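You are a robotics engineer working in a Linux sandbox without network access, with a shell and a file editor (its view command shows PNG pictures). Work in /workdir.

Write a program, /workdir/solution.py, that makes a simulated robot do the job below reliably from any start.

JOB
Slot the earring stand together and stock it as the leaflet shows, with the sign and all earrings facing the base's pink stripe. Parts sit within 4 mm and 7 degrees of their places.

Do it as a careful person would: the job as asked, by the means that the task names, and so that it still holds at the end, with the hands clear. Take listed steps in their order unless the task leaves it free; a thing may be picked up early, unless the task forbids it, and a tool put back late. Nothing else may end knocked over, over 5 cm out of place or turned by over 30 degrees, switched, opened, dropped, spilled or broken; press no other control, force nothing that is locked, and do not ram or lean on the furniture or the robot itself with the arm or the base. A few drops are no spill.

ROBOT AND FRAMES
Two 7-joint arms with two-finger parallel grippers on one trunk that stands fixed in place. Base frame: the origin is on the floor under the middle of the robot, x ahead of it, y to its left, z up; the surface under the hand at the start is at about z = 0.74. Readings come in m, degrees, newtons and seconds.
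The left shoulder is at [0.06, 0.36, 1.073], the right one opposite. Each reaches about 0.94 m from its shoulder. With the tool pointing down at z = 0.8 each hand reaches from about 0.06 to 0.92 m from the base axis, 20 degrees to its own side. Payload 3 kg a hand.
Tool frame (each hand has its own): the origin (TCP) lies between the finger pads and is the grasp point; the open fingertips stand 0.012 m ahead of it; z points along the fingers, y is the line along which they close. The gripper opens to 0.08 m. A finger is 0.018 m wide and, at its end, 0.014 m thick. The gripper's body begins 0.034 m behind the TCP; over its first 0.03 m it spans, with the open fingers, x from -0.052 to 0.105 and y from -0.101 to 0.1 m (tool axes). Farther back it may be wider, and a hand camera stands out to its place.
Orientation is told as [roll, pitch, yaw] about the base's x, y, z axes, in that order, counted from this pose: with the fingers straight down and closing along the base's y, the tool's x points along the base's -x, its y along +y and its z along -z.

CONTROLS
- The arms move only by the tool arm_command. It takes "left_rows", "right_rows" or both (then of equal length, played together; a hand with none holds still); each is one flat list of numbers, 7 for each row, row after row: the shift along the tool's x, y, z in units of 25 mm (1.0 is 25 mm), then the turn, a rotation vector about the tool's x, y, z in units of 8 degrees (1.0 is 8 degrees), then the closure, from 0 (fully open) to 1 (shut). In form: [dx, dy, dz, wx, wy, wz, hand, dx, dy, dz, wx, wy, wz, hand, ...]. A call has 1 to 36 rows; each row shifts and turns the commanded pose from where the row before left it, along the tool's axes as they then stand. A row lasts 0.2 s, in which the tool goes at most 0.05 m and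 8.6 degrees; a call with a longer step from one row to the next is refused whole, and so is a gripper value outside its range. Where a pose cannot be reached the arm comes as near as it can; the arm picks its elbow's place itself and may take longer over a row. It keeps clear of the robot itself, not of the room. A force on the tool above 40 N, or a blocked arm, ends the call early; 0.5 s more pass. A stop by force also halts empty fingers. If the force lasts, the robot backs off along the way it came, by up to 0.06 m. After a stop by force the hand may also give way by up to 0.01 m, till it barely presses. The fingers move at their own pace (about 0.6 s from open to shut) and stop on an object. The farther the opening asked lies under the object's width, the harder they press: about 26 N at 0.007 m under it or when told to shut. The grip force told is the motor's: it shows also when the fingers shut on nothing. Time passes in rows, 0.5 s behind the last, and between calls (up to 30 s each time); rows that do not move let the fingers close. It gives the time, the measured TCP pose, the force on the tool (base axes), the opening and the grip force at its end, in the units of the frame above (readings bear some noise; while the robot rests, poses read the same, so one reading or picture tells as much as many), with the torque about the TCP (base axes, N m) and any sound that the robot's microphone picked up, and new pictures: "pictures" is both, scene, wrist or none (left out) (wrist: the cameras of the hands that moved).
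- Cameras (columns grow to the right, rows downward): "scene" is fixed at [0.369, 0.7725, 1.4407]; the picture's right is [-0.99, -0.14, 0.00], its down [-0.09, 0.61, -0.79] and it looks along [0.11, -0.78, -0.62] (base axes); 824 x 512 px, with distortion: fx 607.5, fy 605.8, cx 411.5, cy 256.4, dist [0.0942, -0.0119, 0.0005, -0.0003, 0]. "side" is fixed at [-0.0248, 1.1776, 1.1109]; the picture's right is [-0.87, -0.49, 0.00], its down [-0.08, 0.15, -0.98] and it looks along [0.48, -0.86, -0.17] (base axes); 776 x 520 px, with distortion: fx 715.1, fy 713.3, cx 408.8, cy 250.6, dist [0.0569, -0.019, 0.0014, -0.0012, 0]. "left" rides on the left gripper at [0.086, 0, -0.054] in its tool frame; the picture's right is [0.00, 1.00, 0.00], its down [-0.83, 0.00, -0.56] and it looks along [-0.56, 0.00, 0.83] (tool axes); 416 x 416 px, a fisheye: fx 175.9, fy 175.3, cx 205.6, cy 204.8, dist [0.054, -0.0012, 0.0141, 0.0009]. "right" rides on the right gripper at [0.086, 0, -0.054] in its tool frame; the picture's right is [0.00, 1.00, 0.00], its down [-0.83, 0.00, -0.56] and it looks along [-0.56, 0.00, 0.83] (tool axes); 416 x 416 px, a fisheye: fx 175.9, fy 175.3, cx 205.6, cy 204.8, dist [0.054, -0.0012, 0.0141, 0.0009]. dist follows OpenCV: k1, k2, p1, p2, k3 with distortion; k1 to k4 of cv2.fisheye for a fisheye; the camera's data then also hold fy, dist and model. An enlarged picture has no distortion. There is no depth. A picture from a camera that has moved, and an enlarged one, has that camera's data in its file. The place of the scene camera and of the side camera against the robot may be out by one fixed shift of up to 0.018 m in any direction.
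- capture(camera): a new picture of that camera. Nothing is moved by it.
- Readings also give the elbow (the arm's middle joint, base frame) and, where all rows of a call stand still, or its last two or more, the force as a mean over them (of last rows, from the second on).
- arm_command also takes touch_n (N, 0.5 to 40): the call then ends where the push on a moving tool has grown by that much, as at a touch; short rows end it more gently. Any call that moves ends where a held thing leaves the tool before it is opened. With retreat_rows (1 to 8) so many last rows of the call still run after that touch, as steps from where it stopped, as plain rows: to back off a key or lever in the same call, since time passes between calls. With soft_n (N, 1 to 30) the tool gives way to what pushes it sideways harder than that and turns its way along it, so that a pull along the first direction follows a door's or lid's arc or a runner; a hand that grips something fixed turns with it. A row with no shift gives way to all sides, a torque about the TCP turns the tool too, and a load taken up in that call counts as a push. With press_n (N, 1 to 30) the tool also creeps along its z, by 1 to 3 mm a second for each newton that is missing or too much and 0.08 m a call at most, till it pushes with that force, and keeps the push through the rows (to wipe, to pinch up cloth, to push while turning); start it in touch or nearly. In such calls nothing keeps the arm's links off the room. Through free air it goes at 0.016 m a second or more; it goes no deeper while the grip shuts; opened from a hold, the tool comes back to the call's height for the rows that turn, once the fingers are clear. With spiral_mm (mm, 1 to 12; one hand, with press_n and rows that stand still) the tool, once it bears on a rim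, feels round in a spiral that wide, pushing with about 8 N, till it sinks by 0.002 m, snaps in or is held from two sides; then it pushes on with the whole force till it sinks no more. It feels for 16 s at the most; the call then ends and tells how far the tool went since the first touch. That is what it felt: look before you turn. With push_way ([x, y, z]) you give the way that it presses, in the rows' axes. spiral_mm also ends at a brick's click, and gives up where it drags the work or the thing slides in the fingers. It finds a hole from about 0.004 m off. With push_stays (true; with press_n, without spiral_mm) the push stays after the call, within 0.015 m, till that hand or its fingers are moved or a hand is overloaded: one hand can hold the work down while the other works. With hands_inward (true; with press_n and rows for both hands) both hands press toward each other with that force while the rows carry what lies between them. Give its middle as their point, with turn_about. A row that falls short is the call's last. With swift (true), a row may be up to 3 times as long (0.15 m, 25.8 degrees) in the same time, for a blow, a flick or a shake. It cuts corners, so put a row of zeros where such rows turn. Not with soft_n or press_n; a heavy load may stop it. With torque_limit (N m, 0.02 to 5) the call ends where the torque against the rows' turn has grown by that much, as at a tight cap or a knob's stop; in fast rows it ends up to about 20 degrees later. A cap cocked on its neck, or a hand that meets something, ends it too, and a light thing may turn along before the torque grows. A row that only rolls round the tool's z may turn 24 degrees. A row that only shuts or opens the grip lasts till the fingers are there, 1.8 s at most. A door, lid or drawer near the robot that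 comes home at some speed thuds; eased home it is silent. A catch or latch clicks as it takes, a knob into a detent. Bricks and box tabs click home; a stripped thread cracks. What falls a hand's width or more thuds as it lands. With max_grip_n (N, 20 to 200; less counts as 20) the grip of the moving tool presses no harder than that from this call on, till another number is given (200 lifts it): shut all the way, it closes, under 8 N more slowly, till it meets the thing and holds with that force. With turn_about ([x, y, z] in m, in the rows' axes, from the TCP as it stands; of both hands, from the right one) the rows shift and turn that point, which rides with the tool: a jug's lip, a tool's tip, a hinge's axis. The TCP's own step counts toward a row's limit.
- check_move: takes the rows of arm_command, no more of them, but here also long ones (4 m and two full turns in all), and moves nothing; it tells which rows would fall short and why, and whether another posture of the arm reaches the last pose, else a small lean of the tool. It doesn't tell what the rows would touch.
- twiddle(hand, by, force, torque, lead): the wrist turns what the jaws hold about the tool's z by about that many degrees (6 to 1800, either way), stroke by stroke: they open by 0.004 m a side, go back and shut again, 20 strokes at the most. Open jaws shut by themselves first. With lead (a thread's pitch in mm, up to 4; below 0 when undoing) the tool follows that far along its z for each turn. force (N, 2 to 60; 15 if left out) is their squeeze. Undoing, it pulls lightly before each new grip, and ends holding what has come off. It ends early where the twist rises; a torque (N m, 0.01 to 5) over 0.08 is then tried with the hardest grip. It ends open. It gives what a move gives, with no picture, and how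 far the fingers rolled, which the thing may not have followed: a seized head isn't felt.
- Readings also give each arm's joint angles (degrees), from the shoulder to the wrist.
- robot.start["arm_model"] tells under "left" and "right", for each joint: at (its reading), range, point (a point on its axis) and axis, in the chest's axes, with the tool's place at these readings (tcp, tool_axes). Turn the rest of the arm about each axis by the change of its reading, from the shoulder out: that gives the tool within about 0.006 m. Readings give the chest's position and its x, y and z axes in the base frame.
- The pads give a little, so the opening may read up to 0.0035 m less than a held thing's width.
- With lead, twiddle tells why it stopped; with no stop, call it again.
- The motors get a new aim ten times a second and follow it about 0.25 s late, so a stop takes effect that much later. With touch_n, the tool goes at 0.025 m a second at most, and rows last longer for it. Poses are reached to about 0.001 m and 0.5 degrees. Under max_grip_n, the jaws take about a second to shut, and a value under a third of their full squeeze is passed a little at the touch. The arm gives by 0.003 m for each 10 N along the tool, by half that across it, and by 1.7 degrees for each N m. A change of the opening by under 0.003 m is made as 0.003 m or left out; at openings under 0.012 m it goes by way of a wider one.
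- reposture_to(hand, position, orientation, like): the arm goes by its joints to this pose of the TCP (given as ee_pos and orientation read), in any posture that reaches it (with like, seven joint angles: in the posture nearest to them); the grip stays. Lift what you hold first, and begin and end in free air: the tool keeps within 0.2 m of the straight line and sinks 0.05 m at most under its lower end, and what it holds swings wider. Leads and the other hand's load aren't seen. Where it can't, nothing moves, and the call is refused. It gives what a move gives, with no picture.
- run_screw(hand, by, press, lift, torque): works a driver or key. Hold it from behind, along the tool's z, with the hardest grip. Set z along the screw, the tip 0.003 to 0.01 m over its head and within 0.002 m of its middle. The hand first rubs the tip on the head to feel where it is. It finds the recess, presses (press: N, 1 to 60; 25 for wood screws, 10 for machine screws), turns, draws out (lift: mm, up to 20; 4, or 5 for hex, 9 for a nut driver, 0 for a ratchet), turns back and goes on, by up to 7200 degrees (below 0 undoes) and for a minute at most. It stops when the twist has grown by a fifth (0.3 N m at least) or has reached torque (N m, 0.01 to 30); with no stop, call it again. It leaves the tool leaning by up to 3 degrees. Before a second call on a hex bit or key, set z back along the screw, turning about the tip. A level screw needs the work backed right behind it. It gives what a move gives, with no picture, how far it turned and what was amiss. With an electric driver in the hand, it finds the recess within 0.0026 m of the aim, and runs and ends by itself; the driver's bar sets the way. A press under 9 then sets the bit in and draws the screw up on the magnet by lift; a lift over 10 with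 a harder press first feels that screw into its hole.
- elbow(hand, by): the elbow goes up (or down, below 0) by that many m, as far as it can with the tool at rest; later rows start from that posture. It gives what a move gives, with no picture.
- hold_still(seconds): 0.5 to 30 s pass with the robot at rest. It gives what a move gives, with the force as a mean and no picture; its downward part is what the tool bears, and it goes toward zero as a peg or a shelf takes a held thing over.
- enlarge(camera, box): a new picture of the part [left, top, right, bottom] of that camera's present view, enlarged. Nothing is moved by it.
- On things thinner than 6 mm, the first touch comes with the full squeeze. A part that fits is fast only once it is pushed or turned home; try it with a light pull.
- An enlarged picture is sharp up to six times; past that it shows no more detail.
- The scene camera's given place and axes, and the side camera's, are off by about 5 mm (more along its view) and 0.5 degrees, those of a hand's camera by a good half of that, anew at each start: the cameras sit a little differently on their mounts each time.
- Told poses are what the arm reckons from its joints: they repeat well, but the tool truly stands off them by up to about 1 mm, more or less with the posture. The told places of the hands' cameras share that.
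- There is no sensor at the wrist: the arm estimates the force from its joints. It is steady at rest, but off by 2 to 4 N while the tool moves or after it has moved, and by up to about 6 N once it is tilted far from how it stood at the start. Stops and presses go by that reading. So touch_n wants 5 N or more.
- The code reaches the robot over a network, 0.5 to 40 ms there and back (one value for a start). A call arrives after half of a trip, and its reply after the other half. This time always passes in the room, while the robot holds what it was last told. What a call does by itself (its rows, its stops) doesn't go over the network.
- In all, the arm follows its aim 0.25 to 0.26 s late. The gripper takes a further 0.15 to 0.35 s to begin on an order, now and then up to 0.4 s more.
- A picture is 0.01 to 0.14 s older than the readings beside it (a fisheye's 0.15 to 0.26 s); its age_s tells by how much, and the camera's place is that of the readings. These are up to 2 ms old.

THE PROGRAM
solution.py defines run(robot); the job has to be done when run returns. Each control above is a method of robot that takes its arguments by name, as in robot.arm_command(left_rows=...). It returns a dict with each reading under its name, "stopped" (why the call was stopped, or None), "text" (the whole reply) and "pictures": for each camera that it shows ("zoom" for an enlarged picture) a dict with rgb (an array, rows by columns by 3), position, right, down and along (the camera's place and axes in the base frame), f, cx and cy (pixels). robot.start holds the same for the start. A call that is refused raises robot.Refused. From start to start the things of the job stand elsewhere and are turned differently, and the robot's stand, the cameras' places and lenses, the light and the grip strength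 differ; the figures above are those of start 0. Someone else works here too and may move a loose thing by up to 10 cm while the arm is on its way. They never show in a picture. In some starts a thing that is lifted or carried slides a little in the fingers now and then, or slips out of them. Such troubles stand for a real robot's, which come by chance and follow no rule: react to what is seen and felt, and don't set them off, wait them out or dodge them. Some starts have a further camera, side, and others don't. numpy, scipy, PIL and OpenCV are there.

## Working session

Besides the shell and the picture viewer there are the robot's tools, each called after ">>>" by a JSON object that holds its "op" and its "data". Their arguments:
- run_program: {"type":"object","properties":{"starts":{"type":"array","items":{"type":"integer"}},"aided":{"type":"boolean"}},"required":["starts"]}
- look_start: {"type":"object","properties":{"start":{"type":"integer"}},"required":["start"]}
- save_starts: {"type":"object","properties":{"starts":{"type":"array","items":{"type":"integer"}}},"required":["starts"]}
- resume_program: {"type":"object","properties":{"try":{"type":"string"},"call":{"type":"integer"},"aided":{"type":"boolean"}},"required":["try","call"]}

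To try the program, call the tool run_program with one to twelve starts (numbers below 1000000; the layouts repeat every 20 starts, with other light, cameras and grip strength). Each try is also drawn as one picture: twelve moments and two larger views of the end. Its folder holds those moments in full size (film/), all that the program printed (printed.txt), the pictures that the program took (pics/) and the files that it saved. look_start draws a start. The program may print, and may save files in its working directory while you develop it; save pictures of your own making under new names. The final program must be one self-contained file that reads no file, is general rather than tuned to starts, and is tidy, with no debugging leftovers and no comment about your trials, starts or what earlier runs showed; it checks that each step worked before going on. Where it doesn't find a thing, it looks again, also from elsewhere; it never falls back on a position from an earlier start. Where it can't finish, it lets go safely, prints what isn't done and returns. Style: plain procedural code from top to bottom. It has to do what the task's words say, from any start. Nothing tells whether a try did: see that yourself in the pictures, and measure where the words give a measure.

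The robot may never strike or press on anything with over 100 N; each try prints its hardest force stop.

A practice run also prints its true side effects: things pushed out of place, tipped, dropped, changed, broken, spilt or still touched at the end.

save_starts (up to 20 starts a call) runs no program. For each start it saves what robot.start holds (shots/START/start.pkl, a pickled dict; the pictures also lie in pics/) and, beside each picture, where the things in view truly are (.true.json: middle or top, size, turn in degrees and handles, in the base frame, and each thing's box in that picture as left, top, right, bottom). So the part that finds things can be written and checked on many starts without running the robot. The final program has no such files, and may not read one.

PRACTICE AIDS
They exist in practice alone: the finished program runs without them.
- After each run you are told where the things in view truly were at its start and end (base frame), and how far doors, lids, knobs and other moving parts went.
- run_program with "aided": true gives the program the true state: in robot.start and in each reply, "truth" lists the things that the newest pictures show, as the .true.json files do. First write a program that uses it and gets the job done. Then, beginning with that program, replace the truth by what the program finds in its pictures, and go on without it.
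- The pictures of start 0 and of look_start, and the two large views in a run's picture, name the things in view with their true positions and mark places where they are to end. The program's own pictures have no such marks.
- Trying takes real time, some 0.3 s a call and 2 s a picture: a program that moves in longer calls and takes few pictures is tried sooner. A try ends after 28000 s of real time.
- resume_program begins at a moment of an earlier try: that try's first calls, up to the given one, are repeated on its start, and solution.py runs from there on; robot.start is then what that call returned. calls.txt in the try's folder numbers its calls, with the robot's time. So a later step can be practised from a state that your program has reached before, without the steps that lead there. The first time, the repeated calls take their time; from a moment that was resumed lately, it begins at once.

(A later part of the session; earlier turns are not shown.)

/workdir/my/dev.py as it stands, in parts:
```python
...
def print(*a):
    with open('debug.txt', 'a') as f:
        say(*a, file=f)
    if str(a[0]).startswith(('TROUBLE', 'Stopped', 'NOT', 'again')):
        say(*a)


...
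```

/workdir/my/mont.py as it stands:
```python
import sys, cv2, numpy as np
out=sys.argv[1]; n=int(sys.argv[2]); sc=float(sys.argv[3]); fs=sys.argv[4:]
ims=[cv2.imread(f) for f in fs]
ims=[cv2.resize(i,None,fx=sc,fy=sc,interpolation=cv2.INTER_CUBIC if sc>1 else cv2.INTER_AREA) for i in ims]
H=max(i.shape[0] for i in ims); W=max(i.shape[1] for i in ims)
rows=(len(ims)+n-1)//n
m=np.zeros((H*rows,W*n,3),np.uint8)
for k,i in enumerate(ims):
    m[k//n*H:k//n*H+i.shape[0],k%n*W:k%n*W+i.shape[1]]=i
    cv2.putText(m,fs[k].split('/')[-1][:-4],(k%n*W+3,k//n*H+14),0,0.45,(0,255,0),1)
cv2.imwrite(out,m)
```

>>> {"op": "run_program", "data": {"starts": [43,44,47,51,55,56,54,58], "aided": true}}

```text
start 43: the program crashed; ended at 750 s after 626 calls; force stops 0; side effects: none; picture: runs/016_start43/film.png
truly, at the start (base frame, m): stand base middle [0.391, -0.006, 0.75], turned 178.0 degrees; stepped side middle [0.441, -0.393, 0.839], turned -82.0 degrees; stepped side middle [0.447, -0.443, 0.839], turned -82.0 degrees; teal display card middle [0.361, -0.241, 0.777], turned -82.0 degrees; purple display card middle [0.369, -0.295, 0.777], turned -82.0 degrees; yellow display card middle [0.376, -0.35, 0.777], turned -82.0 degrees; yellow display card middle [0.411, -0.234, 0.777], turned -82.0 degrees; teal display card middle [0.418, -0.288, 0.777], turned -82.0 degrees; purple display card middle [0.426, -0.343, 0.777], turned -82.0 degrees; purple display card middle [0.46, -0.227, 0.777], turned -82.0 degrees; yellow display card middle [0.468, -0.282, 0.777], turned -82.0 degrees; teal display card middle [0.475, -0.336, 0.777], turned -82.0 degrees; card rail middle [0.318, 0.225, 0.761], turned -85.0 degrees; card rail middle [0.373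, 0.23, 0.761], turned -85.0 degrees; card rail middle [0.428, 0.235, 0.761], turned -85.0 degrees; header sign middle [0.482, 0.241, 0.77], turned -85.0 degrees
truly, at the end (base frame, m): stand base middle [0.391, -0.006, 0.75], turned 178.0 degrees; stepped side middle [0.475, -0.018, 0.841], turned 178.0 degrees; stepped side middle [0.305, -0.013, 0.841], turned 178.0 degrees; teal display card middle [0.39, -0.003, 0.849], turned 178.0 degrees; purple display card middle [0.338, -0.047, 0.884], turned 178.0 degrees; yellow display card middle [0.34, 0.04, 0.814], turned 178.0 degrees; yellow display card middle [0.393, 0.041, 0.814], turned 178.0 degrees; teal display card middle [0.442, -0.004, 0.849], turned 178.0 degrees; purple display card middle [0.389, -0.047, 0.884], turned 178.0 degrees; purple display card middle [0.441, -0.05, 0.884], turned 178.0 degrees; yellow display card middle [0.444, 0.039, 0.814], turned 178.0 degrees; teal display card middle [0.339, -0.001, 0.849], turned 178.0 degrees; card rail middle [0.39, -0.047, 0.857], turned 178.0 degrees; card rail middle [0.392, 0.04, 0.787], turned 178.0 degrees; card rail middle [0.39, -0.004, 0.822], turned 178.0 degrees; header sign middle [0.388, -0.078, 0.931], turned 178.0 degrees
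Traceback (most recent call last):
  File "solution.py", line 1177, in run
    overlook(VANTAGES[0])
    ~~~~~~~~^^^^^^^^^^^^^
  File "solution.py", line 644, in overlook
    go(hand, watching((*vantage[hand], TABLE), 0, 375, 0, pitch * (hand == 'left')))
    ~~^^^^^^^^^^^^^^^^^^^^^^^^^^^^^^^^^^^^^^^^^^^^^^^^^^^^^^^^^^^^^^^^^^^^^^^^^^^^^^
  File "solution.py", line 532, in go
    raise Trouble('the hand fell short of its goal')
<run_path>.Trouble: the hand fell short of its goal

start 44: the program ran to its end; ended at 798 s after 679 calls; force stops 0; side effects: none; picture: runs/016_start44/film.png
truly, at the start (base frame, m): stand base middle [0.59, -0.049, 0.75], turned 168.0 degrees; stepped side middle [0.639, -0.387, 0.839], turned -90.0 degrees; stepped side middle [0.639, -0.437, 0.839], turned -90.0 degrees; teal display card middle [0.581, -0.225, 0.777], turned -90.0 degrees; purple display card middle [0.581, -0.28, 0.777], turned -90.0 degrees; yellow display card middle [0.581, -0.335, 0.777], turned -90.0 degrees; yellow display card middle [0.631, -0.225, 0.777], turned -90.0 degrees; teal display card middle [0.631, -0.28, 0.777], turned -90.0 degrees; purple display card middle [0.631, -0.335, 0.777], turned -90.0 degrees; purple display card middle [0.681, -0.225, 0.777], turned -90.0 degrees; yellow display card middle [0.681, -0.28, 0.777], turned -90.0 degrees; teal display card middle [0.681, -0.335, 0.777], turned -90.0 degrees; card rail middle [0.523, 0.229, 0.761], turned -97.0 degrees; card rail middle [0.576, 0.189, 0.761], turned 79.0 degrees; card rail middle [0.632, 0.216, 0.761], turned -97.0 degrees; header sign middle [0.687, 0.209, 0.77], turned -97.0 degrees
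truly, at the end (base frame, m): stand base middle [0.59, -0.049, 0.75], turned 168.0 degrees; stepped side middle [0.672, -0.075, 0.841], turned 169.0 degrees; stepped side middle [0.505, -0.041, 0.841], turned 169.0 degrees; teal display card middle [0.591, -0.045, 0.849], turned 169.0 degrees; purple display card middle [0.582, -0.089, 0.884], turned 168.0 degrees; yellow display card middle [0.599, -0.002, 0.814], turned 168.0 degrees; yellow display card middle [0.65, -0.013, 0.814], turned 168.0 degrees; teal display card middle [0.642, -0.056, 0.849], turned 169.0 degrees; purple display card middle [0.632, -0.1, 0.884], turned 168.0 degrees; purple display card middle [0.531, -0.079, 0.884], turned 168.0 degrees; yellow display card middle [0.548, 0.006, 0.814], turned 168.0 degrees; teal display card middle [0.54, -0.035, 0.849], turned 169.0 degrees; card rail middle [0.582, -0.089, 0.857], turned 168.0 degrees; card rail middle [0.599, -0.004, 0.787], turned -12.0 degrees; card rail middle [0.591, -0.047, 0.822], turned 169.0 degrees; header sign middle [0.576, -0.12, 0.931], turned 169.0 degrees
TROUBLE the card does not go in

start 47: the program ran to its end; ended at 654 s after 542 calls; force stops 0; side effects: none; picture: runs/016_start47/film.png
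truly, at the start (base frame, m): stand base middle [0.415, 0.006, 0.75], turned -92.0 degrees; stepped side middle [0.439, -0.337, 0.839], turned -90.0 degrees; stepped side middle [0.439, -0.387, 0.839], turned -90.0 degrees; teal display card middle [0.381, -0.175, 0.777], turned -90.0 degrees; purple display card middle [0.381, -0.23, 0.777], turned -90.0 degrees; yellow display card middle [0.381, -0.285, 0.777], turned -90.0 degrees; yellow display card middle [0.431, -0.175, 0.777], turned -90.0 degrees; teal display card middle [0.431, -0.23, 0.777], turned -90.0 degrees; purple display card middle [0.431, -0.285, 0.777], turned -90.0 degrees; purple display card middle [0.481, -0.175, 0.777], turned -90.0 degrees; yellow display card middle [0.481, -0.23, 0.777], turned -90.0 degrees; teal display card middle [0.481, -0.285, 0.777], turned -90.0 degrees; card rail middle [0.313, 0.245, 0.757], turned 88.0 degrees; card rail middle [0.406, 0.291, 0.761], turned -85.0 degrees; card rail middle [0.461, 0.296, 0.761], turned -85.0 degrees; header sign middle [0.515, 0.301, 0.77], turned -85.0 degrees
truly, at the end (base frame, m): stand base middle [0.415, 0.006, 0.75], turned -92.0 degrees; stepped side middle [0.427, 0.091, 0.841], turned -92.0 degrees; stepped side middle [0.42, -0.079, 0.841], turned -92.0 degrees; teal display card middle [0.411, 0.006, 0.849], turned -92.0 degrees; purple display card middle [0.456, 0.004, 0.884], turned -92.0 degrees; yellow display card middle [0.367, 0.008, 0.814], turned -92.0 degrees; yellow display card middle [0.369, 0.059, 0.814], turned -92.0 degrees; teal display card middle [0.413, 0.058, 0.849], turned -92.0 degrees; purple display card middle [0.458, 0.056, 0.884], turned -92.0 degrees; purple display card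 middle [0.454, -0.048, 0.884], turned -92.0 degrees; yellow display card middle [0.367, -0.044, 0.814], turned -92.0 degrees; teal display card middle [0.409, -0.046, 0.849], turned -92.0 degrees; card rail middle [0.455, 0.004, 0.857], turned 88.0 degrees; card rail middle [0.369, 0.008, 0.787], turned -92.0 degrees; card rail middle [0.413, 0.006, 0.822], turned -92.0 degrees; header sign middle [0.487, 0.004, 0.931], turned -92.0 degrees

start 51: the program ran to its end; ended at 339 s after 288 calls; force stops 0; side effects: none; picture: runs/016_start51/film.png
truly, at the start (base frame, m): stand base middle [0.486, 0.058, 0.75], turned 96.0 degrees; stepped side middle [0.521, -0.286, 0.839], turned -94.0 degrees; stepped side middle [0.517, -0.336, 0.839], turned -94.0 degrees; teal display card middle [0.474, -0.12, 0.777], turned -94.0 degrees; purple display card middle [0.47, -0.175, 0.777], turned -94.0 degrees; yellow display card middle [0.467, -0.23, 0.777], turned -94.0 degrees; yellow display card middle [0.524, -0.124, 0.777], turned -94.0 degrees; teal display card middle [0.52, -0.179, 0.777], turned -94.0 degrees; purple display card middle [0.516, -0.234, 0.777], turned -94.0 degrees; purple display card middle [0.574, -0.127, 0.777], turned -94.0 degrees; yellow display card middle [0.57, -0.182, 0.777], turned -94.0 degrees; teal display card middle [0.566, -0.237, 0.777], turned -94.0 degrees; card rail middle [0.36, 0.376, 0.759], turned 68.0 degrees; card rail middle [0.458, 0.331, 0.761], turned -87.0 degrees; card rail middle [0.501, 0.369, 0.761], turned 89.0 degrees; header sign middle [0.568, 0.336, 0.77], turned -87.0 degrees
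truly, at the end (base frame, m): stand base middle [0.486, 0.058, 0.75], turned 96.0 degrees; stepped side middle [0.468, 0.141, 0.841], turned 96.0 degrees; stepped side middle [0.485, -0.028, 0.841], turned 96.0 degrees; teal display card middle [0.474, -0.12, 0.777], turned -94.0 degrees; purple display card middle [0.47, -0.175, 0.777], turned -94.0 degrees; yellow display card middle [0.467, -0.23, 0.777], turned -94.0 degrees; yellow display card middle [0.524, -0.124, 0.777], turned -94.0 degrees; teal display card middle [0.52, -0.179, 0.777], turned -94.0 degrees; purple display card middle [0.516, -0.234, 0.777], turned -94.0 degrees; purple display card middle [0.574, -0.127, 0.777], turned -94.0 degrees; yellow display card middle [0.57, -0.182, 0.777], turned -94.0 degrees; teal display card middle [0.566, -0.237, 0.777], turned -94.0 degrees; card rail middle [0.531, 0.063, 0.787], turned 96.0 degrees; card rail middle [0.43, 0.237, 0.765], turned -51.0 degrees; card rail middle [0.502, 0.369, 0.761], turned 89.0 degrees; header sign middle [0.568, 0.336, 0.77], turned -87.0 degrees
TROUBLE the rail is not where it was
TROUBLE the fingers met something
TROUBLE the rail slipped out of the fingers
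again: a rail was not found
again: a rail was not found
TROUBLE a rail was not found
Stopped, because a rail was not found. Not done: a rail, a rail, the sign, a purple card, a purple card, a purple card, a teal card, a teal card, a teal card, a yellow card, a yellow card, a yellow card.

start 55: the program crashed; ended at 681 s after 587 calls; force stops 0; side effects: none; picture: runs/016_start55/film.png
truly, at the start (base frame, m): stand base middle [0.415, 0.079, 0.75], turned 175.0 degrees; stepped side middle [0.489, -0.287, 0.839], turned -90.0 degrees; stepped side middle [0.489, -0.337, 0.839], turned -90.0 degrees; teal display card middle [0.431, -0.125, 0.777], turned -90.0 degrees; purple display card middle [0.431, -0.18, 0.777], turned -90.0 degrees; yellow display card middle [0.431, -0.235, 0.777], turned -90.0 degrees; yellow display card middle [0.481, -0.125, 0.777], turned -90.0 degrees; teal display card middle [0.481, -0.18, 0.777], turned -90.0 degrees; purple display card middle [0.481, -0.235, 0.777], turned -90.0 degrees; purple display card middle [0.531, -0.125, 0.777], turned -90.0 degrees; yellow display card middle [0.531, -0.18, 0.777], turned -90.0 degrees; teal display card middle [0.531, -0.235, 0.777], turned -90.0 degrees; card rail middle [0.374, 0.335, 0.761], turned -81.0 degrees; card rail middle [0.422, 0.4, 0.761], turned -87.0 degrees; card rail middle [0.483, 0.351, 0.761], turned -81.0 degrees; header sign middle [0.538, 0.36, 0.77], turned -81.0 degrees
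truly, at the end (base frame, m): stand base middle [0.415, 0.079, 0.75], turned 175.0 degrees; stepped side middle [0.499, 0.063, 0.841], turned 175.0 degrees; stepped side middle [0.329, 0.077, 0.841], turned 175.0 degrees; teal display card middle [0.415, 0.083, 0.849], turned 175.0 degrees; purple display card middle [0.412, 0.038, 0.884], turned 175.0 degrees; yellow display card middle [0.418, 0.126, 0.814], turned 175.0 degrees; yellow display card middle [0.47, 0.12, 0.814], turned 175.0 degrees; teal display card middle [0.467, 0.078, 0.849], turned 175.0 degrees; purple display card middle [0.464, 0.033, 0.884], turned 175.0 degrees; purple display card middle [0.36, 0.042, 0.884], turned 175.0 degrees; yellow display card middle [0.366, 0.129, 0.814], turned 175.0 degrees; teal display card middle [0.362, 0.085, 0.849], turned 175.0 degrees; card rail middle [0.412, 0.039, 0.857], turned 175.0 degrees; card rail middle [0.418, 0.125, 0.787], turned 175.0 degrees; card rail middle [0.415, 0.081, 0.822], turned 175.0 degrees; header sign middle [0.409, 0.007, 0.931], turned 175.0 degrees
Traceback (most recent call last):
  File "solution.py", line 1177, in run
    overlook(VANTAGES[0])
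    ~~~~~~~~^^^^^^^^^^^^^
  File "solution.py", line 644, in overlook
    go(hand, watching((*vantage[hand], TABLE), 0, 375, 0, pitch * (hand == 'left')))
    ~~^^^^^^^^^^^^^^^^^^^^^^^^^^^^^^^^^^^^^^^^^^^^^^^^^^^^^^^^^^^^^^^^^^^^^^^^^^^^^^
  File "solution.py", line 532, in go
    raise Trouble('the hand fell short of its goal')
<run_path>.Trouble: the hand fell short of its goal

start 56: the program ran to its end; ended at 767 s after 638 calls; force stops 0; side effects: none; picture: runs/016_start56/film.png
truly, at the start (base frame, m): stand base middle [0.668, -0.083, 0.75], turned -92.0 degrees; stepped side middle [0.728, -0.437, 0.839], turned -85.0 degrees; stepped side middle [0.733, -0.486, 0.839], turned -85.0 degrees; teal display card middle [0.655, -0.281, 0.777], turned -85.0 degrees; purple display card middle [0.66, -0.336, 0.777], turned -85.0 degrees; yellow display card middle [0.665, -0.39, 0.777], turned -85.0 degrees; yellow display card middle [0.705, -0.276, 0.777], turned -85.0 degrees; teal display card middle [0.71, -0.331, 0.777], turned -85.0 degrees; purple display card middle [0.715, -0.386, 0.777], turned -85.0 degrees; purple display card middle [0.755, -0.271, 0.777], turned -85.0 degrees; yellow display card middle [0.76, -0.326, 0.777], turned -85.0 degrees; teal display card middle [0.765, -0.381, 0.777], turned -85.0 degrees; card rail middle [0.573, 0.295, 0.761], turned -99.0 degrees; card rail middle [0.639, 0.229, 0.761], turned -107.0 degrees; card rail middle [0.691, 0.213, 0.761], turned -107.0 degrees; header sign middle [0.744, 0.198, 0.77], turned -107.0 degrees
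truly, at the end (base frame, m): stand base middle [0.668, -0.083, 0.75], turned -92.0 degrees; stepped side middle [0.68, 0.001, 0.841], turned -92.0 degrees; stepped side middle [0.673, -0.169, 0.841], turned -92.0 degrees; teal display card middle [0.664, -0.083, 0.849], turned -92.0 degrees; purple display card middle [0.708, -0.085, 0.884], turned -92.0 degrees; yellow display card middle [0.62, -0.081, 0.814], turned -92.0 degrees; yellow display card middle [0.622, -0.029, 0.814], turned -92.0 degrees; teal display card middle [0.668, -0.032, 0.849], turned -92.0 degrees; purple display card middle [0.711, -0.033, 0.884], turned -92.0 degrees; purple display card middle [0.708, -0.137, 0.884], turned -92.0 degrees; yellow display card middle [0.62, -0.133, 0.814], turned -92.0 degrees; teal display card middle [0.664, -0.136, 0.849], turned -92.0 degrees; card rail middle [0.622, -0.081, 0.787], turned -92.0 degrees; card rail middle [0.666, -0.083, 0.822], turned -92.0 degrees; card rail middle [0.708, -0.085, 0.857], turned -92.0 degrees; header sign middle [0.739, -0.086, 0.931], turned -92.0 degrees
NOT SEATED

start 54: the program ran to its end; ended at 607 s after 521 calls; force stops 0; side effects: none; picture: runs/016_start54/film.png
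truly, at the start (base frame, m): stand base middle [0.532, -0.006, 0.75], turned -93.0 degrees; stepped side middle [0.566, -0.34, 0.839], turned -86.0 degrees; stepped side middle [0.57, -0.39, 0.839], turned -86.0 degrees; teal display card middle [0.497, -0.183, 0.777], turned -86.0 degrees; purple display card middle [0.501, -0.238, 0.777], turned -86.0 degrees; yellow display card middle [0.505, -0.292, 0.777], turned -86.0 degrees; yellow display card middle [0.547, -0.179, 0.777], turned -86.0 degrees; teal display card middle [0.551, -0.234, 0.777], turned -86.0 degrees; purple display card middle [0.555, -0.289, 0.777], turned -86.0 degrees; purple display card middle [0.597, -0.176, 0.777], turned -86.0 degrees; yellow display card middle [0.601, -0.231, 0.777], turned -86.0 degrees; teal display card middle [0.605, -0.286, 0.777], turned -86.0 degrees; card rail middle [0.421, 0.363, 0.761], turned 91.0 degrees; card rail middle [0.465, 0.279, 0.761], turned -95.0 degrees; card rail middle [0.518, 0.239, 0.761], turned -87.0 degrees; header sign middle [0.575, 0.27, 0.77], turned -95.0 degrees
truly, at the end (base frame, m): stand base middle [0.532, -0.006, 0.75], turned -93.0 degrees; stepped side middle [0.546, 0.078, 0.841], turned -93.0 degrees; stepped side middle [0.536, -0.091, 0.841], turned -93.0 degrees; teal display card middle [0.528, -0.006, 0.849], turned -93.0 degrees; purple display card middle [0.573, -0.009, 0.884], turned -93.0 degrees; yellow display card middle [0.484, -0.003, 0.814], turned -93.0 degrees; yellow display card middle [0.488, 0.048, 0.814], turned -93.0 degrees; teal display card middle [0.531, 0.046, 0.849], turned -93.0 degrees; purple display card middle [0.576, 0.043, 0.884], turned -93.0 degrees; purple display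 card middle [0.57, -0.061, 0.884], turned -93.0 degrees; yellow display card middle [0.483, -0.056, 0.814], turned -93.0 degrees; teal display card middle [0.525, -0.058, 0.849], turned -93.0 degrees; card rail middle [0.53, -0.006, 0.822], turned 87.0 degrees; card rail middle [0.572, -0.009, 0.857], turned -93.0 degrees; card rail middle [0.486, -0.004, 0.787], turned -93.0 degrees; header sign middle [0.604, -0.009, 0.931], turned -93.0 degrees

start 58: the program ran to its end; ended at 259 s after 228 calls; force stops 0; side effects: none; picture: runs/016_start58/film.png
truly, at the start (base frame, m): stand base middle [0.367, -0.098, 0.75], turned -88.0 degrees; stepped side middle [0.45, -0.438, 0.839], turned -78.0 degrees; stepped side middle [0.46, -0.487, 0.839], turned -78.0 degrees; teal display card middle [0.361, -0.291, 0.777], turned -78.0 degrees; purple display card middle [0.372, -0.345, 0.777], turned -78.0 degrees; yellow display card middle [0.383, -0.398, 0.777], turned -78.0 degrees; yellow display card middle [0.41, -0.281, 0.777], turned -78.0 degrees; teal display card middle [0.421, -0.335, 0.777], turned -78.0 degrees; purple display card middle [0.432, -0.388, 0.777], turned -78.0 degrees; purple display card middle [0.459, -0.271, 0.777], turned -78.0 degrees; yellow display card middle [0.47, -0.325, 0.777], turned -78.0 degrees; teal display card middle [0.48, -0.378, 0.777], turned -78.0 degrees; card rail middle [0.354, 0.202, 0.761], turned -97.0 degrees; card rail middle [0.408, 0.196, 0.761], turned -97.0 degrees; card rail middle [0.463, 0.19, 0.761], turned -97.0 degrees; header sign middle [0.517, 0.184, 0.77], turned -97.0 degrees
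truly, at the end (base frame, m): stand base middle [0.367, -0.098, 0.75], turned -88.0 degrees; stepped side middle [0.373, -0.013, 0.841], turned -88.0 degrees; stepped side middle [0.379, -0.182, 0.842], turned -88.0 degrees; teal display card middle [0.361, -0.291, 0.777], turned -78.0 degrees; purple display card middle [0.372, -0.345, 0.777], turned -78.0 degrees; yellow display card middle [0.383, -0.398, 0.777], turned -78.0 degrees; yellow display card middle [0.41, -0.281, 0.777], turned -78.0 degrees; teal display card middle [0.421, -0.335, 0.777], turned -78.0 degrees; purple display card middle [0.432, -0.388, 0.777], turned -78.0 degrees; purple display card middle [0.459, -0.271, 0.777], turned -78.0 degrees; yellow display card middle [0.47, -0.325, 0.777], turned -78.0 degrees; teal display card middle [0.481, -0.378, 0.777], turned -78.0 degrees; card rail middle [0.354, 0.202, 0.761], turned -97.0 degrees; card rail middle [0.408, 0.196, 0.761], turned -97.0 degrees; card rail middle [0.463, 0.19, 0.761], turned -97.0 degrees; header sign middle [0.517, 0.184, 0.77], turned -97.0 degrees
TROUBLE the side slipped out of the fingers
TROUBLE the side is not where it was
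TROUBLE the side is not where it was
TROUBLE the side is not where it was
Stopped, because the side is not where it was. Not done: a side, a rail, a rail, a rail, the sign, a purple card, a purple card, a purple card, a teal card, a teal card, a teal card, a yellow card, a yellow card, a yellow card.
```

```bash
cd /workdir && echo 58; sed -n '/PLAN/,$p' runs/016_start58/debug.txt | cut -c1-170 | head -50; echo; echo 51;  sed -n '/PLAN left/,$p' runs/016_start51/debug.txt | cut -c1-170 | grep -v "rail? 0.[0-4]" | head -90
```

```text
58
PLAN right side 0.48 [  0.  72. 152.   0.  -0.  90.] 97.3
WIDE left [-0.1191, 0.486, 1.3159] [ 390.21  242.28 1104.27   -7.56  -29.07  -29.53]
WIDE left [-0.0781, 0.5059, 1.3309] [ 410.11  257.08 1098.67  -15.89  -27.2   -58.78]
WIDE left [-0.0259, 0.4719, 1.368] [ 430.21  271.18 1091.57  -23.36  -23.54  -88.01]
  25 take 0.76 [ 0.32 -0.11 -0.9   0.12 -0.26  0.14]
gap 6.1000000000000005 [ 0.18 -0.4  -0.34  0.   -0.1   0.09] [-1.9, 1.2, -1.4]
  26 far 0.75 [ 0.77  0.   -1.6  -0.   -0.24 -0.  ]
  27 own 0.85 0.63 [-0.22  0.59  0.77  0.03 -0.06  0.11]
  28 own 0.90 0.65 [ 0.02  0.09  0.66  0.02  0.07 -0.  ]
  29 stand 0.92 [ 0.14 -0.26 -0.4   0.   -0.01  0.02]
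settled [ 1.91  0.93 14.45  0.2  -0.34  0.05]
STOP right stopped in row 4 (right hand): the force on the tool changed by as much as was asked; the  [437.12 -11.53 923.29  -0.3   -0.01   2.  ] 133.0 6.1000000000000005
down True [ 1.23  1.45 11.95  0.2  -0.34  0.05] [-0.4, 0.3, 0.1] 133.0
MISS
  30 own 0.88 0.68 [ 0.41 -0.05  0.23  0.03  0.14  0.03]
  31 stand 0.92 [-0.07 -0.2  -0.1   0.   -0.    0.01]
settled [-0.1  -0.16 14.86 -0.01  0.03  0.01]
down False [ 0.54 -0.8   0.72 -0.21 -0.07 -0.09] [-0.7, 0.3, 0.0] 141.7
  32 stand 0.92 [ 0.13  0.35  0.19  0.   -0.    0.  ]
  33 after 0.82 [ 0.23 -0.28 -0.22 -0.21 -0.09 -0.11]
SAVE state14 145.0
PLAN right side 0.45 [  0.  72. 152.   0.  -0.  90.] 145.0
  34 take 0.69 [ 0.16  0.38 -0.79  0.09 -0.15  0.27]
gap 6.1000000000000005 [-0.03  0.07  0.45  0.2   0.4   0.01] [-0.5, -1.8, 0.1]
  35 far 0.77 [ 0.94  0.   -1.7   0.   -0.29 -0.  ]
  36 own 0.86 0.58 [0.58 0.3  0.47 0.03 0.03 0.12]
  37 own 0.87 0.64 [-1.06  0.02  0.99  0.06 -0.    0.05]
SLID?
  38 far 0.71 [-0.51 -0.   -0.51  0.   -0.03  0.  ]
  39 own 0.86 0.66 [ 0.53  0.04  0.46 -0.   -0.04 -0.02]
  40 own 0.60 0.16 [-0.43 -0.01  0.57  0.3  -0.11 -0.04]
SLID?
  41 far 0.69 [ 0.18  0.   20.1  -0.   -0.36 -0.  ]
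  42 own 0.86 0.64 [-0.7  -0.05  1.21  0.22  0.11  0.03]
  43 own 0.90 0.66 [-0.38 -0.05  0.6   0.06 -0.03 -0.01]
  44 stand 0.84 [ 0.04 -0.37 -0.46  0.01 -0.01  0.1 ]
STOP right stopped in row 3 (right hand): the held thing left the tool; the commanded pose is now the [ 442.66 -180.78  949.54    0.48    1.01    2.1 ] 178.2 0.0
TROUBLE the side slipped out of the fingers
SAVE trouble45 178.2
  45 recognise 0.78 [367.   -98.31 759.3  -88.1 ]
  46 refine 0.74 [-0.3   0.11 -0.67  0.25  0.16  0.06]
  47 rail? 0.99 0.92 [408.29 195.86 768.51 -96.63]
  48 rail? 1.00 0.81 [462.7  189.44 768.94 -96.6 ]
  49 rail? 1.00 0.78 [462.76 189.45 768.84 -96.66]
  50 rail? 0.81 0.94 [353.64 202.13 768.54 -96.59]
  51 rail? 0.81 0.93 [353.65 202.14 768.53 -96.59]
  52 rail? 0.47 0.4 [ 344.06  204.01  768.47 -103.06]
  53 rail? 0.42 0.36 [ 417.77  193.99  768.76 -103.04]
  54 rail? 0.37 0.37 [395.04 196.25 768.78 -87.76]
  55 rail? 0.35 0.35 [381.59 189.37 768.3  -96.67]

51
PLAN left rail 1.04 [-25.     0.     2.11   0.   -12.     0.  ] 185.0
  39 take 0.92 [ 0.   -0.45 -0.13  8.68  0.42 -0.11]
gap 25.7 [ 0.1   0.1   0.49 -0.02 -0.07  0.41] [-0.4, 0.4, 0.8]
  40 far 0.68 [-0.3  -0.    1.78 -0.    4.65  0.  ]
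  41 own 0.54 0.66 [-0.15 -0.18 -0.43  0.09  0.13  0.1 ]
  42 own 0.65 0.84 [ 0.08 -0.02 -0.12 -0.01  0.02 -0.04]
  43 stand 0.63 [-0.37  0.58  0.37 -0.07 -0.06  0.1 ]
settled [-0.2   0.06 14.84 -0.03  0.14 -0.05]
down False [-0.53 -0.34  0.44 -0.12  0.14 -0.08] [-0.6, 1.3, 0.9] 228.7
  44 stand 0.64 [ 0.12 -0.31  0.07 -0.07 -0.03 -0.  ]
  45 after 0.91 [-0.47 -0.45  0.26  0.31  0.06 -0.05]
SAVE state12 232.0
PLAN left rail 1.39 [-48.    0.    0.5   0.   -0.    0. ] 232.0
  46 take 0.41 [-3.7   4.61 -8.4   0.54 -1.85 -1.81]
TROUBLE the rail is not where it was
SAVE trouble47 236.7
  47 recognise 0.72 [485.51  57.34 759.88  96.04]
  48 refine 0.69 [0.35 0.17 0.22 0.09 0.03 0.08]
  49 rail? 0.91 0.77 [457.41 330.34 768.53 -87.19]
  50 rail? 0.91 0.77 [459.12 330.36 765.42 -86.22]
  51 rail? 1.00 0.67 [508.73 367.51 757.66 -94.46]
  52 rail? 0.90 0.72 [456.91 330.28 769.2  -87.41]
  53 rail? 0.91 0.66 [506.79 370.21 760.3  -88.64]
  54 rail? 0.93 0.58 [500.78 368.3  768.98 -90.76]
  55 rail? 0.94 0.49 [510.66 353.11 755.06 -92.09]
  56 rail? 0.92 0.46 [500.78 368.74 767.   -87.67]
  57 rail? 0.79 0.35 [500.54 315.23 768.72 -92.68]
  58 rail? 0.82 0.28 [380.92 332.88 769.23 -87.22]
PLAN left rail 0.63 [ 0.   0.   0.5  0.  -0.   0. ] 251.8
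WIDE right [-0.0109, -0.4461, 1.3802] [ 429.9  -210.23 1091.81   23.43  -23.47   88.03]
  59 take 0.9 [-0.58 -0.14  0.78 -0.76 -0.56 -0.45]
STOP left stopped in row 9 (left hand): the force on the tool changed by as much as was asked; the c [457.88 331.72 781.03   1.52  -1.61 -87.59] 269.9 35.5
TROUBLE the fingers met something
SAVE trouble60 269.9
  60 recognise 0.73 [485.65  57.2  759.66  96.02]
  61 refine 0.74 [0.4  0.04 0.06 0.09 0.04 0.03]
  62 rail? 0.99 0.7 [508.89 367.77 757.2  -94.65]
  63 rail? 0.89 0.77 [459.23 330.61 765.55 -86.28]
  64 rail? 0.90 0.74 [504.52 369.62 763.46 -89.58]
  65 rail? 0.89 0.75 [457.1  330.47 769.19 -87.44]
  66 rail? 0.89 0.75 [457.13 330.48 769.15 -87.42]
  67 rail? 0.91 0.67 [500.93 368.66 768.47 -90.73]
  68 rail? 0.91 0.62 [500.89 368.48 769.01 -90.79]
  69 rail? 1.00 0.47 [510.78 345.27 755.01 -94.83]
  70 rail? 0.81 0.39 [382.05 313.08 768.9  -87.31]
  71 rail? 0.81 0.28 [381.02 333.22 769.12 -87.28]
PLAN left rail 1.37 [-48.    0.    0.5   0.   -0.    0. ] 282.9
WIDE right [-0.0649, -0.4381, 1.364] [ 409.27 -235.8  1082.18   11.16  -18.41   61.23]
WIDE right [-0.006, -0.4659, 1.3751] [ 429.47 -210.3  1090.98   23.33  -23.59   88.17]
  72 take 0.87 [-0.25 -1.84  3.64 -3.29 -2.19 -1.34]
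gap 25.3 [-0.15  0.4  -0.33 -0.1   0.1  -0.16] [-2.4, 1.0, 0.4]
STOP left stopped in row 6 (left hand): the held thing left the tool; the commanded pose is now the  [430.54 287.91 885.91   0.19   0.13 -58.5 ] 307.9 0.0
TROUBLE the rail slipped out of the fingers
SAVE trouble73 307.9
  73 recognise 0.72 [485.63  56.99 759.83  96.  ]
  74 refine 0.71 [0.4  0.1  0.23 0.09 0.04 0.04]
  75 rail? 1.00 0.64 [511.34 367.28 756.49 -96.27]
  76 rail? 0.75 0.66 [507.37 369.89 760.19 -88.71]
  77 rail? 0.75 0.59 [511.15 369.74 754.93 -91.19]
  78 rail? 0.75 0.58 [500.88 368.68 769.14 -87.1 ]
  79 rail? 0.75 0.53 [501.42 368.05 768.83 -90.92]
  80 rail? 0.77 0.48 [511.12 352.28 754.98 -91.94]
  81 rail? 0.75 0.4 [510.95 346.13 754.84 -91.78]
  82 rail? 0.69 0.44 [506.23 317.69 760.34 -89.98]
  83 rail? 0.51 0.28 [ 504.7   352.22  755.47 -108.26]
  84 rail? 0.60 0.16 [292.04 231.56 769.02 -90.02]
again: a rail was not found
  85 recognise 0.72 [485.91  57.31 759.94  95.92]
  86 refine 0.69 [-0.07  0.05 -0.08 -0.03  0.01  0.01]
  87 rail? 0.99 0.68 [501.76 368.51 769.24 -91.29]
  88 rail? 0.99 0.68 [501.77 368.52 769.23 -91.32]
  89 rail? 0.99 0.58 [498.11 363.56 776.35 -89.75]
  90 rail? 1.00 0.49 [509.98 366.68 754.93 -89.88]
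  91 rail? 0.92 0.44 [507.31 330.37 755.15 -91.42]
  92 rail? 0.97 0.34 [509.18 421.18 755.49 -91.1 ]
  93 rail? 0.69 0.48 [507.02 313.06 755.28 -91.24]
  95 rail? 0.54 0.27 [ 501.11  352.49  768.92 -104.49]
again: a rail was not found
  97 recognise 0.71 [485.54  57.21 759.53  96.04]
  98 refine 0.71 [ 0.23  0.08 -0.16  0.14  0.03  0.1 ]
  99 rail? 0.99 0.73 [507.53 372.07 760.21 -89.77]
  100 rail? 1.00 0.7 [508.07 368.04 759.2  -94.18]
  101 rail? 1.00 0.68 [500.68 367.94 769.14 -91.33]
  102 rail? 1.00 0.62 [500.95 367.99 769.01 -91.31]
  103 rail? 0.70 0.55 [507.44 313.95 758.44 -90.11]
  104 rail? 0.84 0.34 [503.03 427.27 768.24 -91.03]
  107 rail? 0.53 0.33 [ 505.82  362.61  761.06 -104.45]
TROUBLE a rail was not found
SAVE trouble109 333.2
Stopped, because a rail was not found. Not done: a rail, a rail, the sign, a purple card, a purple card, a purple card, a teal card, a teal card, a teal card, a yellow ca
```

```bash
cd /workdir && for s in 43 44 47 51 55 56 54 58; do echo $s MISS $(grep -c MISS runs/016_start$s/debug.txt) SLID $(grep -c SLID runs/016_start$s/debug.txt) STOP $(grep -c STOP runs/016_start$s/debug.txt); grep "WIDE right" runs/016_start$s/debug.txt | sort -k4 | tail -2; done; tail -12 runs/016_start43/debug.txt; ls runs/016_start51/film
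```

```text
43 MISS 1 SLID 5 STOP 0
WIDE right [-0.025, -0.478, 1.365] [ 430.07 -279.08 1090.59   23.88  -23.18   88.05]
WIDE right [-0.019, -0.505, 1.355] [ 430.54 -274.59 1090.89   23.88  -23.34   88.01]
44 MISS 6 SLID 8 STOP 0
WIDE right [-0.086, -0.4519, 1.3499] [ 409.4  -309.98 1081.6    11.18  -18.64   61.2 ]
WIDE right [-0.035, -0.468, 1.3659] [ 429.9  -318.58 1091.8    23.75  -23.29   87.83]
47 MISS 1 SLID 2 STOP 2
WIDE right [-0.0711, -0.461, 1.3552] [ 409.27 -269.39 1081.87   11.14  -18.3    61.43]
WIDE right [-0.023, -0.464, 1.3711] [ 430.77 -260.99 1091.07   23.64  -23.53   87.67]
51 MISS 0 SLID 0 STOP 2
WIDE right [-0.0548, -0.47, 1.3582] [ 408.85 -236.95 1081.93   11.05  -18.1    61.07]
WIDE right [-0.0071, -0.4719, 1.3721] [ 429.25 -214.15 1092.23   23.54  -23.83   88.03]
55 MISS 0 SLID 3 STOP 0
WIDE right [0.001, -0.463, 1.377] [ 429.99 -191.28 1091.94   23.31  -23.6    88.08]
WIDE right [-0.049, -0.4659, 1.362] [ 410.39 -221.78 1081.04   11.3   -18.44   61.24]
56 MISS 3 SLID 8 STOP 0
WIDE right [-0.0761, -0.4471, 1.3572] [ 366.76 -289.63 1061.1    -0.      0.4     0.1 ]
WIDE right [-0.0889, -0.4621, 1.3449] [ 409.93 -335.27 1080.88   11.34  -18.43   61.44]
54 MISS 0 SLID 1 STOP 0
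WIDE right [-0.0751, -0.4652, 1.351] [ 409.33 -280.51 1081.26   10.96  -18.41   61.4 ]
WIDE right [-0.024, -0.482, 1.3641] [ 430.23 -276.81 1091.66   23.72  -23.15   87.77]
58 MISS 1 SLID 2 STOP 2
WIDE right [-0.0338, -0.423, 1.3791] [ 430.2  -365.68 1090.24   23.7   -23.65   87.82]
WIDE right [-0.091, -0.4579, 1.345] [ 410.1  -341.78 1082.64   10.96  -18.65   61.27]
WIDE right [-0.004, -0.4241, 1.3869] [ 397.   -208.47 1005.09    4.12   -6.73   62.81]
  149 far 0.78 [ 0.24  0.   -1.38  0.   -0.17 -0.  ]
  150 own 0.71 0.91 [-0.38 -0.14  1.22  0.9  -0.13  0.4 ]
  151 own 0.72 0.91 [ 0.12 -0.04  0.01 -0.21 -0.11 -0.1 ]
  152 stand 0.53 [ 0.12 -0.03  0.54 -0.07  0.04  0.3 ]
  153 rail 0.79 [-0.34  0.26  0.09 -0.01 -0.   -0.06]
lean 12.0 settled [-0.25 -0.02  0.    0.19  0.14 -0.34] [1.4, 0.2, -1.0]
down False 3.3 [-0.76  0.33 -0.24  0.1   0.13 -0.32] [0.4, 3.2, -1.8] 738.1
  154 stand 0.6 [ 0.35 -0.26  0.11  0.02 -0.   -0.05]
  155 after 0.86 [-1.28  0.14  0.03 -2.1   0.29  0.02]
SAVE state0 744.2
SAVE state 744.2
00_0s.png
01_30s.png
02_46s.png
03_69s.png
04_87s.png
05_109s.png
06_128s.png
07_159s.png
08_189s.png
09_236s.png
10_277s.png
11_339s.png
```

```bash
cd /workdir && for d in runs/01[456]_*; do echo -n "$d: "; python3 - $d <<'E'
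import sys,re
k='';out=[]
for l in open(sys.argv[1]+'/debug.txt'):
    if l.startswith('PLAN'): k=l.split()[2]; n=0
    m=re.match(r'\s+(\d+) far (\S+) \[(.*)\]',l)
    if m:
        v=[float(x) for x in m.group(3).split()]
        if v[2]>0.5 or abs(v[0])>2 or abs(v[4])>1.2: out.append('%s#%s x%.1f z%.1f t%.1f'%(k,m.group(1),v[0],v[2],v[4]))
    if 'slipped' in l and l.startswith('TROUBLE'): out.append('DROP '+k)
print(' | '.join(out))
E
done; python3 my/mont.py my/a.png 2 1.0 runs/016_start51/film/11_339s.png runs/016_start58/film/11_*.png; grep -n "" runs/016_start58/calls.txt | sed -n 105,125p
```

```text
runs/014_start22: runs/014_start25: runs/014_start33: runs/014_start39: runs/015_start22: card#117 x1.1 z2.4 t0.0 | card#120 x-0.2 z1.0 t-0.1 | card#134 x1.4 z3.3 t0.1 | card#137 x-0.3 z1.7 t-0.0 | card#143 x-1.0 z1.7 t-0.1 | card#171 x-0.3 z1.1 t-0.2 | card#179 x1.3 z3.6 t-0.5 | card#190 x1.4 z0.6 t-0.1
runs/015_start24: 
runs/015_start27: 
runs/015_start31: 
runs/015_start33: DROP rail | card#91 x1.4 z4.5 t-0.2 | card#102 x-0.1 z0.9 t0.1 | card#142 x1.1 z7.0 t-0.1
runs/015_start39: 
runs/016_start43: rail#50 x-0.0 z1.7 t-0.0 | rail#55 x0.2 z2.9 t-0.0 | rail#62 x-0.2 z3.8 t0.1 | card#111 x0.0 z3.0 t-0.0
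runs/016_start44: 
runs/016_start47: rail#40 x-2.4 z-0.1 t0.1 | rail#47 x-2.1 z2.1 t0.1 | card#71 x1.4 z4.6 t-0.7 | card#101 x1.1 z2.2 t0.1 | card#125 x1.6 z2.8 t-0.2
runs/016_start51: rail#40 x-0.3 z1.8 t4.7 | DROP rail
runs/016_start54: 
runs/016_start55: 
runs/016_start56: rail#46 x-0.8 z0.6 t-0.1 | rail#53 x-0.9 z0.7 t-0.1 | rail#60 x-1.4 z0.6 t0.1 | sign#67 x-0.3 z1.0 t0.1 | card#118 x-0.1 z0.6 t-0.0
runs/016_start58: side#41 x0.2 z20.1 t-0.4 | DROP side
105:105 125.0 s arm_command
106:106 126.3 s arm_command
107:107 127.6 s arm_command
108:108 128.9 s arm_command
109:109 130.3 s arm_command
110:110 131.6 s arm_command
111:111 133.0 s arm_command
112:112 133.7 s arm_command
113:113 134.7 s hold_still
114:114 134.7 s enlarge
115:115 136.1 s arm_command
116:116 137.4 s arm_command
117:117 138.7 s arm_command
118:118 140.0 s arm_command
119:119 141.7 s arm_command
120:120 142.9 s arm_command
121:121 144.0 s arm_command
122:122 145.0 s hold_still
123:123 145.0 s enlarge
124:124 148.4 s arm_command
125:125 149.4 s hold_stillTraceback (most recent call last):
  File "<stdin>", line 3, in <module>
FileNotFoundError: [Errno 2] No such file or directory: 'runs/014_start22/debug.txt'
Traceback (most recent call last):
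  File "<stdin>", line 3, in <module>
FileNotFoundError: [Errno 2] No such file or directory: 'runs/014_start25/debug.txt'
Traceback (most recent call last):
  File "<stdin>", line 3, in <module>
FileNotFoundError: [Errno 2] No such file or directory: 'runs/014_start33/debug.txt'
Traceback (most recent call last):
  File "<stdin>", line 3, in <module>
FileNotFoundError: [Errno 2] No such file or directory: 'runs/014_start39/debug.txt'
```

View /workdir/my/a.png

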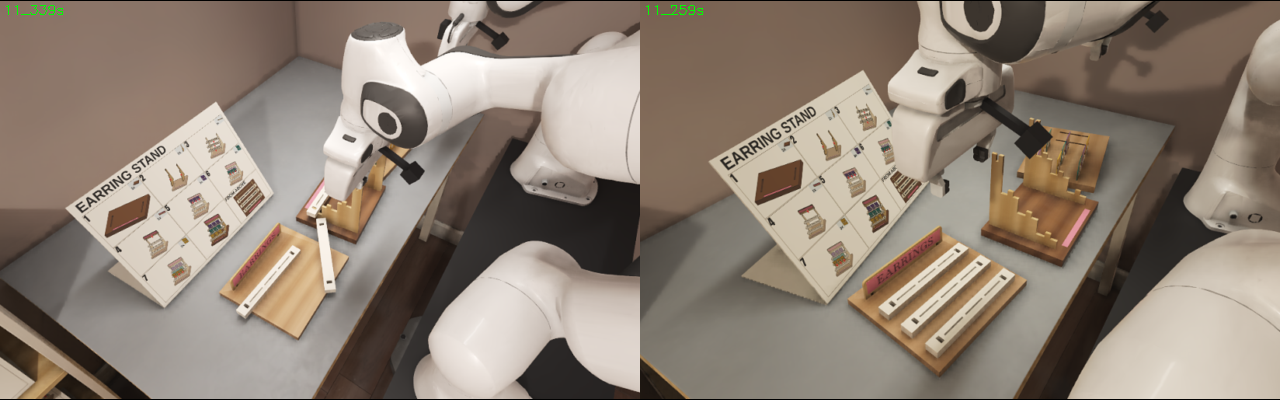

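```bash
cd /workdir && grep -n -B48 -A14 "TROUBLE the card" runs/016_start44/debug.txt | grep -v WIDE | cut -c1-150; grep -B12 "NOT SEATED" runs/016_start56/debug.txt | cut -c1-150
```

```text
190-down False 2.6 [-0.6   0.16  2.04  0.02  0.08  0.07] [-0.7, 1.1, 5.3] 529.6
191-MISS
192-  117 own 0.50 0.62 [ 1.01  0.49  0.15  0.02 -0.04 -0.8 ]
193-SLID?
194-  118 far 0.94 [ 0.53  0.   -0.1   0.    0.08 -0.  ]
195-  119 own 0.64 0.88 [-0.62 -0.16  0.22  0.08 -0.02  0.49]
196-  120 own 0.56 0.93 [ 0.13 -1.54  0.89  0.69 -0.03  0.11]
197-SLID?
198-  121 far 0.95 [ 0.81  0.   -0.17 -0.    0.01 -0.  ]
199-  122 own 0.65 0.76 [-0.73 -0.03  0.15 -0.03 -0.02  0.08]
200-  123 own 0.44 0.93 [ 0.64  0.08  0.45 -0.09 -0.03 -0.36]
201-  124 stand 0.71 [-0.1   0.28  0.09 -0.01  0.01  0.07]
202-  125 rail 0.83 [ 0.27 -0.05  0.05 -0.01 -0.    0.04]
203-lean 18.0 settled [-0.11  0.41 -0.13 -0.   -0.05 -0.1 ] [0.3, 0.5, -0.9]
204-down False 2.5 [-0.17  0.29  1.82  0.1   0.07  0.28] [0.1, 0.2, 3.5] 551.9
205-MISS
206-  126 own 0.49 0.81 [ 1.38  0.8  -0.08 -0.32 -0.01 -0.28]
207-SLID?
208-  127 far 0.93 [ 0.7  -0.   -0.28  0.   -0.01 -0.  ]
209-  128 own 0.64 0.87 [-0.63 -0.04  0.19  0.13 -0.01  0.29]
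210-  129 own 0.48 0.87 [ 0.47  0.25  0.54 -0.47 -0.04 -0.25]
211-  130 stand 0.69 [ 0.18 -0.29 -0.24 -0.05 -0.01  0.01]
212-  131 rail 0.75 [ 0.35  0.06  0.06 -0.01 -0.    0.02]
213-lean 17.0 settled [ 0.09  0.14 -0.04  0.1   0.07  0.25] [0.8, 0.4, 0.2]
214-down False 2.6 [-0.19  0.24  1.92  0.1   0.05  0.16] [-0.4, 0.3, 3.7] 563.2
215-MISS
216-  132 own 0.50 0.83 [ 0.68  0.04  0.4  -0.3  -0.03 -0.06]
217-  133 stand 0.68 [-0.01  0.14  0.12 -0.03  0.01 -0.02]
218-  134 rail 0.69 [ 0.33  0.12  0.06 -0.01 -0.   -0.02]
219-lean 17.0 settled [-0.23  0.1  -0.03  0.02  0.32 -0.22] [0.0, -1.2, 0.5]
220-down False 2.6 [-0.26 -0.32  1.73 -0.08  0.32 -0.22] [2.4, 0.6, 4.7] 574.3
221-MISS
222-  135 own 0.41 0.78 [ 0.75  0.16  0.3   0.03 -0.04 -0.53]
223-  136 stand 0.69 [ 0.    0.04 -0.11 -0.04  0.   -0.04]
224-  137 rail 0.39 [-0.21  0.17  0.02 -0.01  0.   -0.05]
225-lean 18.0 settled [ 0.16  0.28 -0.09  0.18 -0.05 -0.23] [0.0, 1.4, 0.4]
226-down False 2.5 [-0.04  0.49  2.61  0.28  0.21 -0.42] [-0.2, 0.6, 5.3] 583.2
227-MISS
228-  138 own 0.50 0.61 [ 0.95  1.16  0.25 -0.35 -0.05  0.62]
229-SLID?
230-  139 far 0.88 [ 0.81  0.   -0.27  0.   -0.02  0.  ]
231-  140 own 0.70 0.89 [-0.98 -0.05  0.45  0.78  0.04 -0.16]
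232-  141 own 0.61 0.79 [ 0.23  0.2   0.41  0.2  -0.09 -0.72]
233-  142 stand 0.67 [-0.05 -0.02  0.01 -0.02 -0.   -0.  ]
234-  143 rail 0.33 [ 0.07  0.14  0.05 -0.01  0.   -0.03]
235-lean 18.0 settled [-0.17  0.08 -0.02 -0.12  0.19  0.13] [0.0, 0.1, -0.3]
236-down False 2.5 [-0.17 -0.    2.85 -0.02  0.09  0.16] [-0.7, -0.5, 5.0] 597.9
237-MISS
238:TROUBLE the card does not go in
239-SAVE trouble144 597.9
240-  144 recognise 0.67 [589.28 -49.39 760.88 168.52]
241-  145 refine 0.67 [-0.   -0.2   0.92  0.06  0.03  0.02]
244-  146 far 0.95 [ 1.23 -0.    0.1   0.    0.   -0.  ]
245-  147 own 0.69 0.76 [-1.15 -0.18 -0.19 -0.16  0.13  0.67]
246-  148 own 0.51 0.83 [ 0.19  0.14  0.54  0.06 -0.09 -0.58]
247-  149 stand 0.72 [-0.59 -0.12 -0.03 -0.09 -0.01 -0.05]
248-  150 rail 0.59 [ 0.32  0.18  0.06 -0.01 -0.   -0.04]
249-lean 18.0 settled [-0.09 -0.28  0.09 -0.1  -0.18 -0.15] [0.6, 1.7, 2.5]
250-down False 2.5 [ 0.44 -0.46 -0.17 -0.1  -0.18 -0.15] [0.6, 1.3, 2.5] 635.7
251-  151 stand 0.64 [-0.44 -0.56 -0.12 -0.02  0.03  0.04]
252-  152 after 0.86 [ 0.42  0.31 -0.2   3.91 -0.31 -0.39]
SAVE state10 290.2
PLAN left sign 3.38 [-25.     0.    42.96   0.   -24.     0.  ] 290.2
  66 take 0.64 [ 0.78 -1.9   0.    0.46  0.01 -0.  ]
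gap 3.9 [ 0.04 -0.24 -0.05 -0.06 -0.1   0.08] [-1.3, 1.8, 1.0]
  67 far 0.68 [-0.31  0.    1.04 -0.    0.07  0.  ]
  68 own 0.66 0.13 [ 0.14 -0.02  0.11 -0.3  -0.    0.22]
  69 own 0.67 0.12 [ 0.32  0.05  0.24  0.27 -0.01 -0.15]
  70 stand 0.69 [-0.07 -0.18 -0.31  0.07  0.02  0.02]
settled [ 0.08  0.03 32.38  0.11 -0.12 -0.15]
down False [ 0.23  0.32  0.48  0.11 -0.12 -0.15] [-1.6, 0.7, 0.4] 323.5
  71 stand 0.69 [-0.09  0.07  0.24  0.02  0.03 -0.07]
  72 after 0.36 [ 0.15 -0.16  1.09 -0.44 -0.33 -0.03]
NOT SEATED
```

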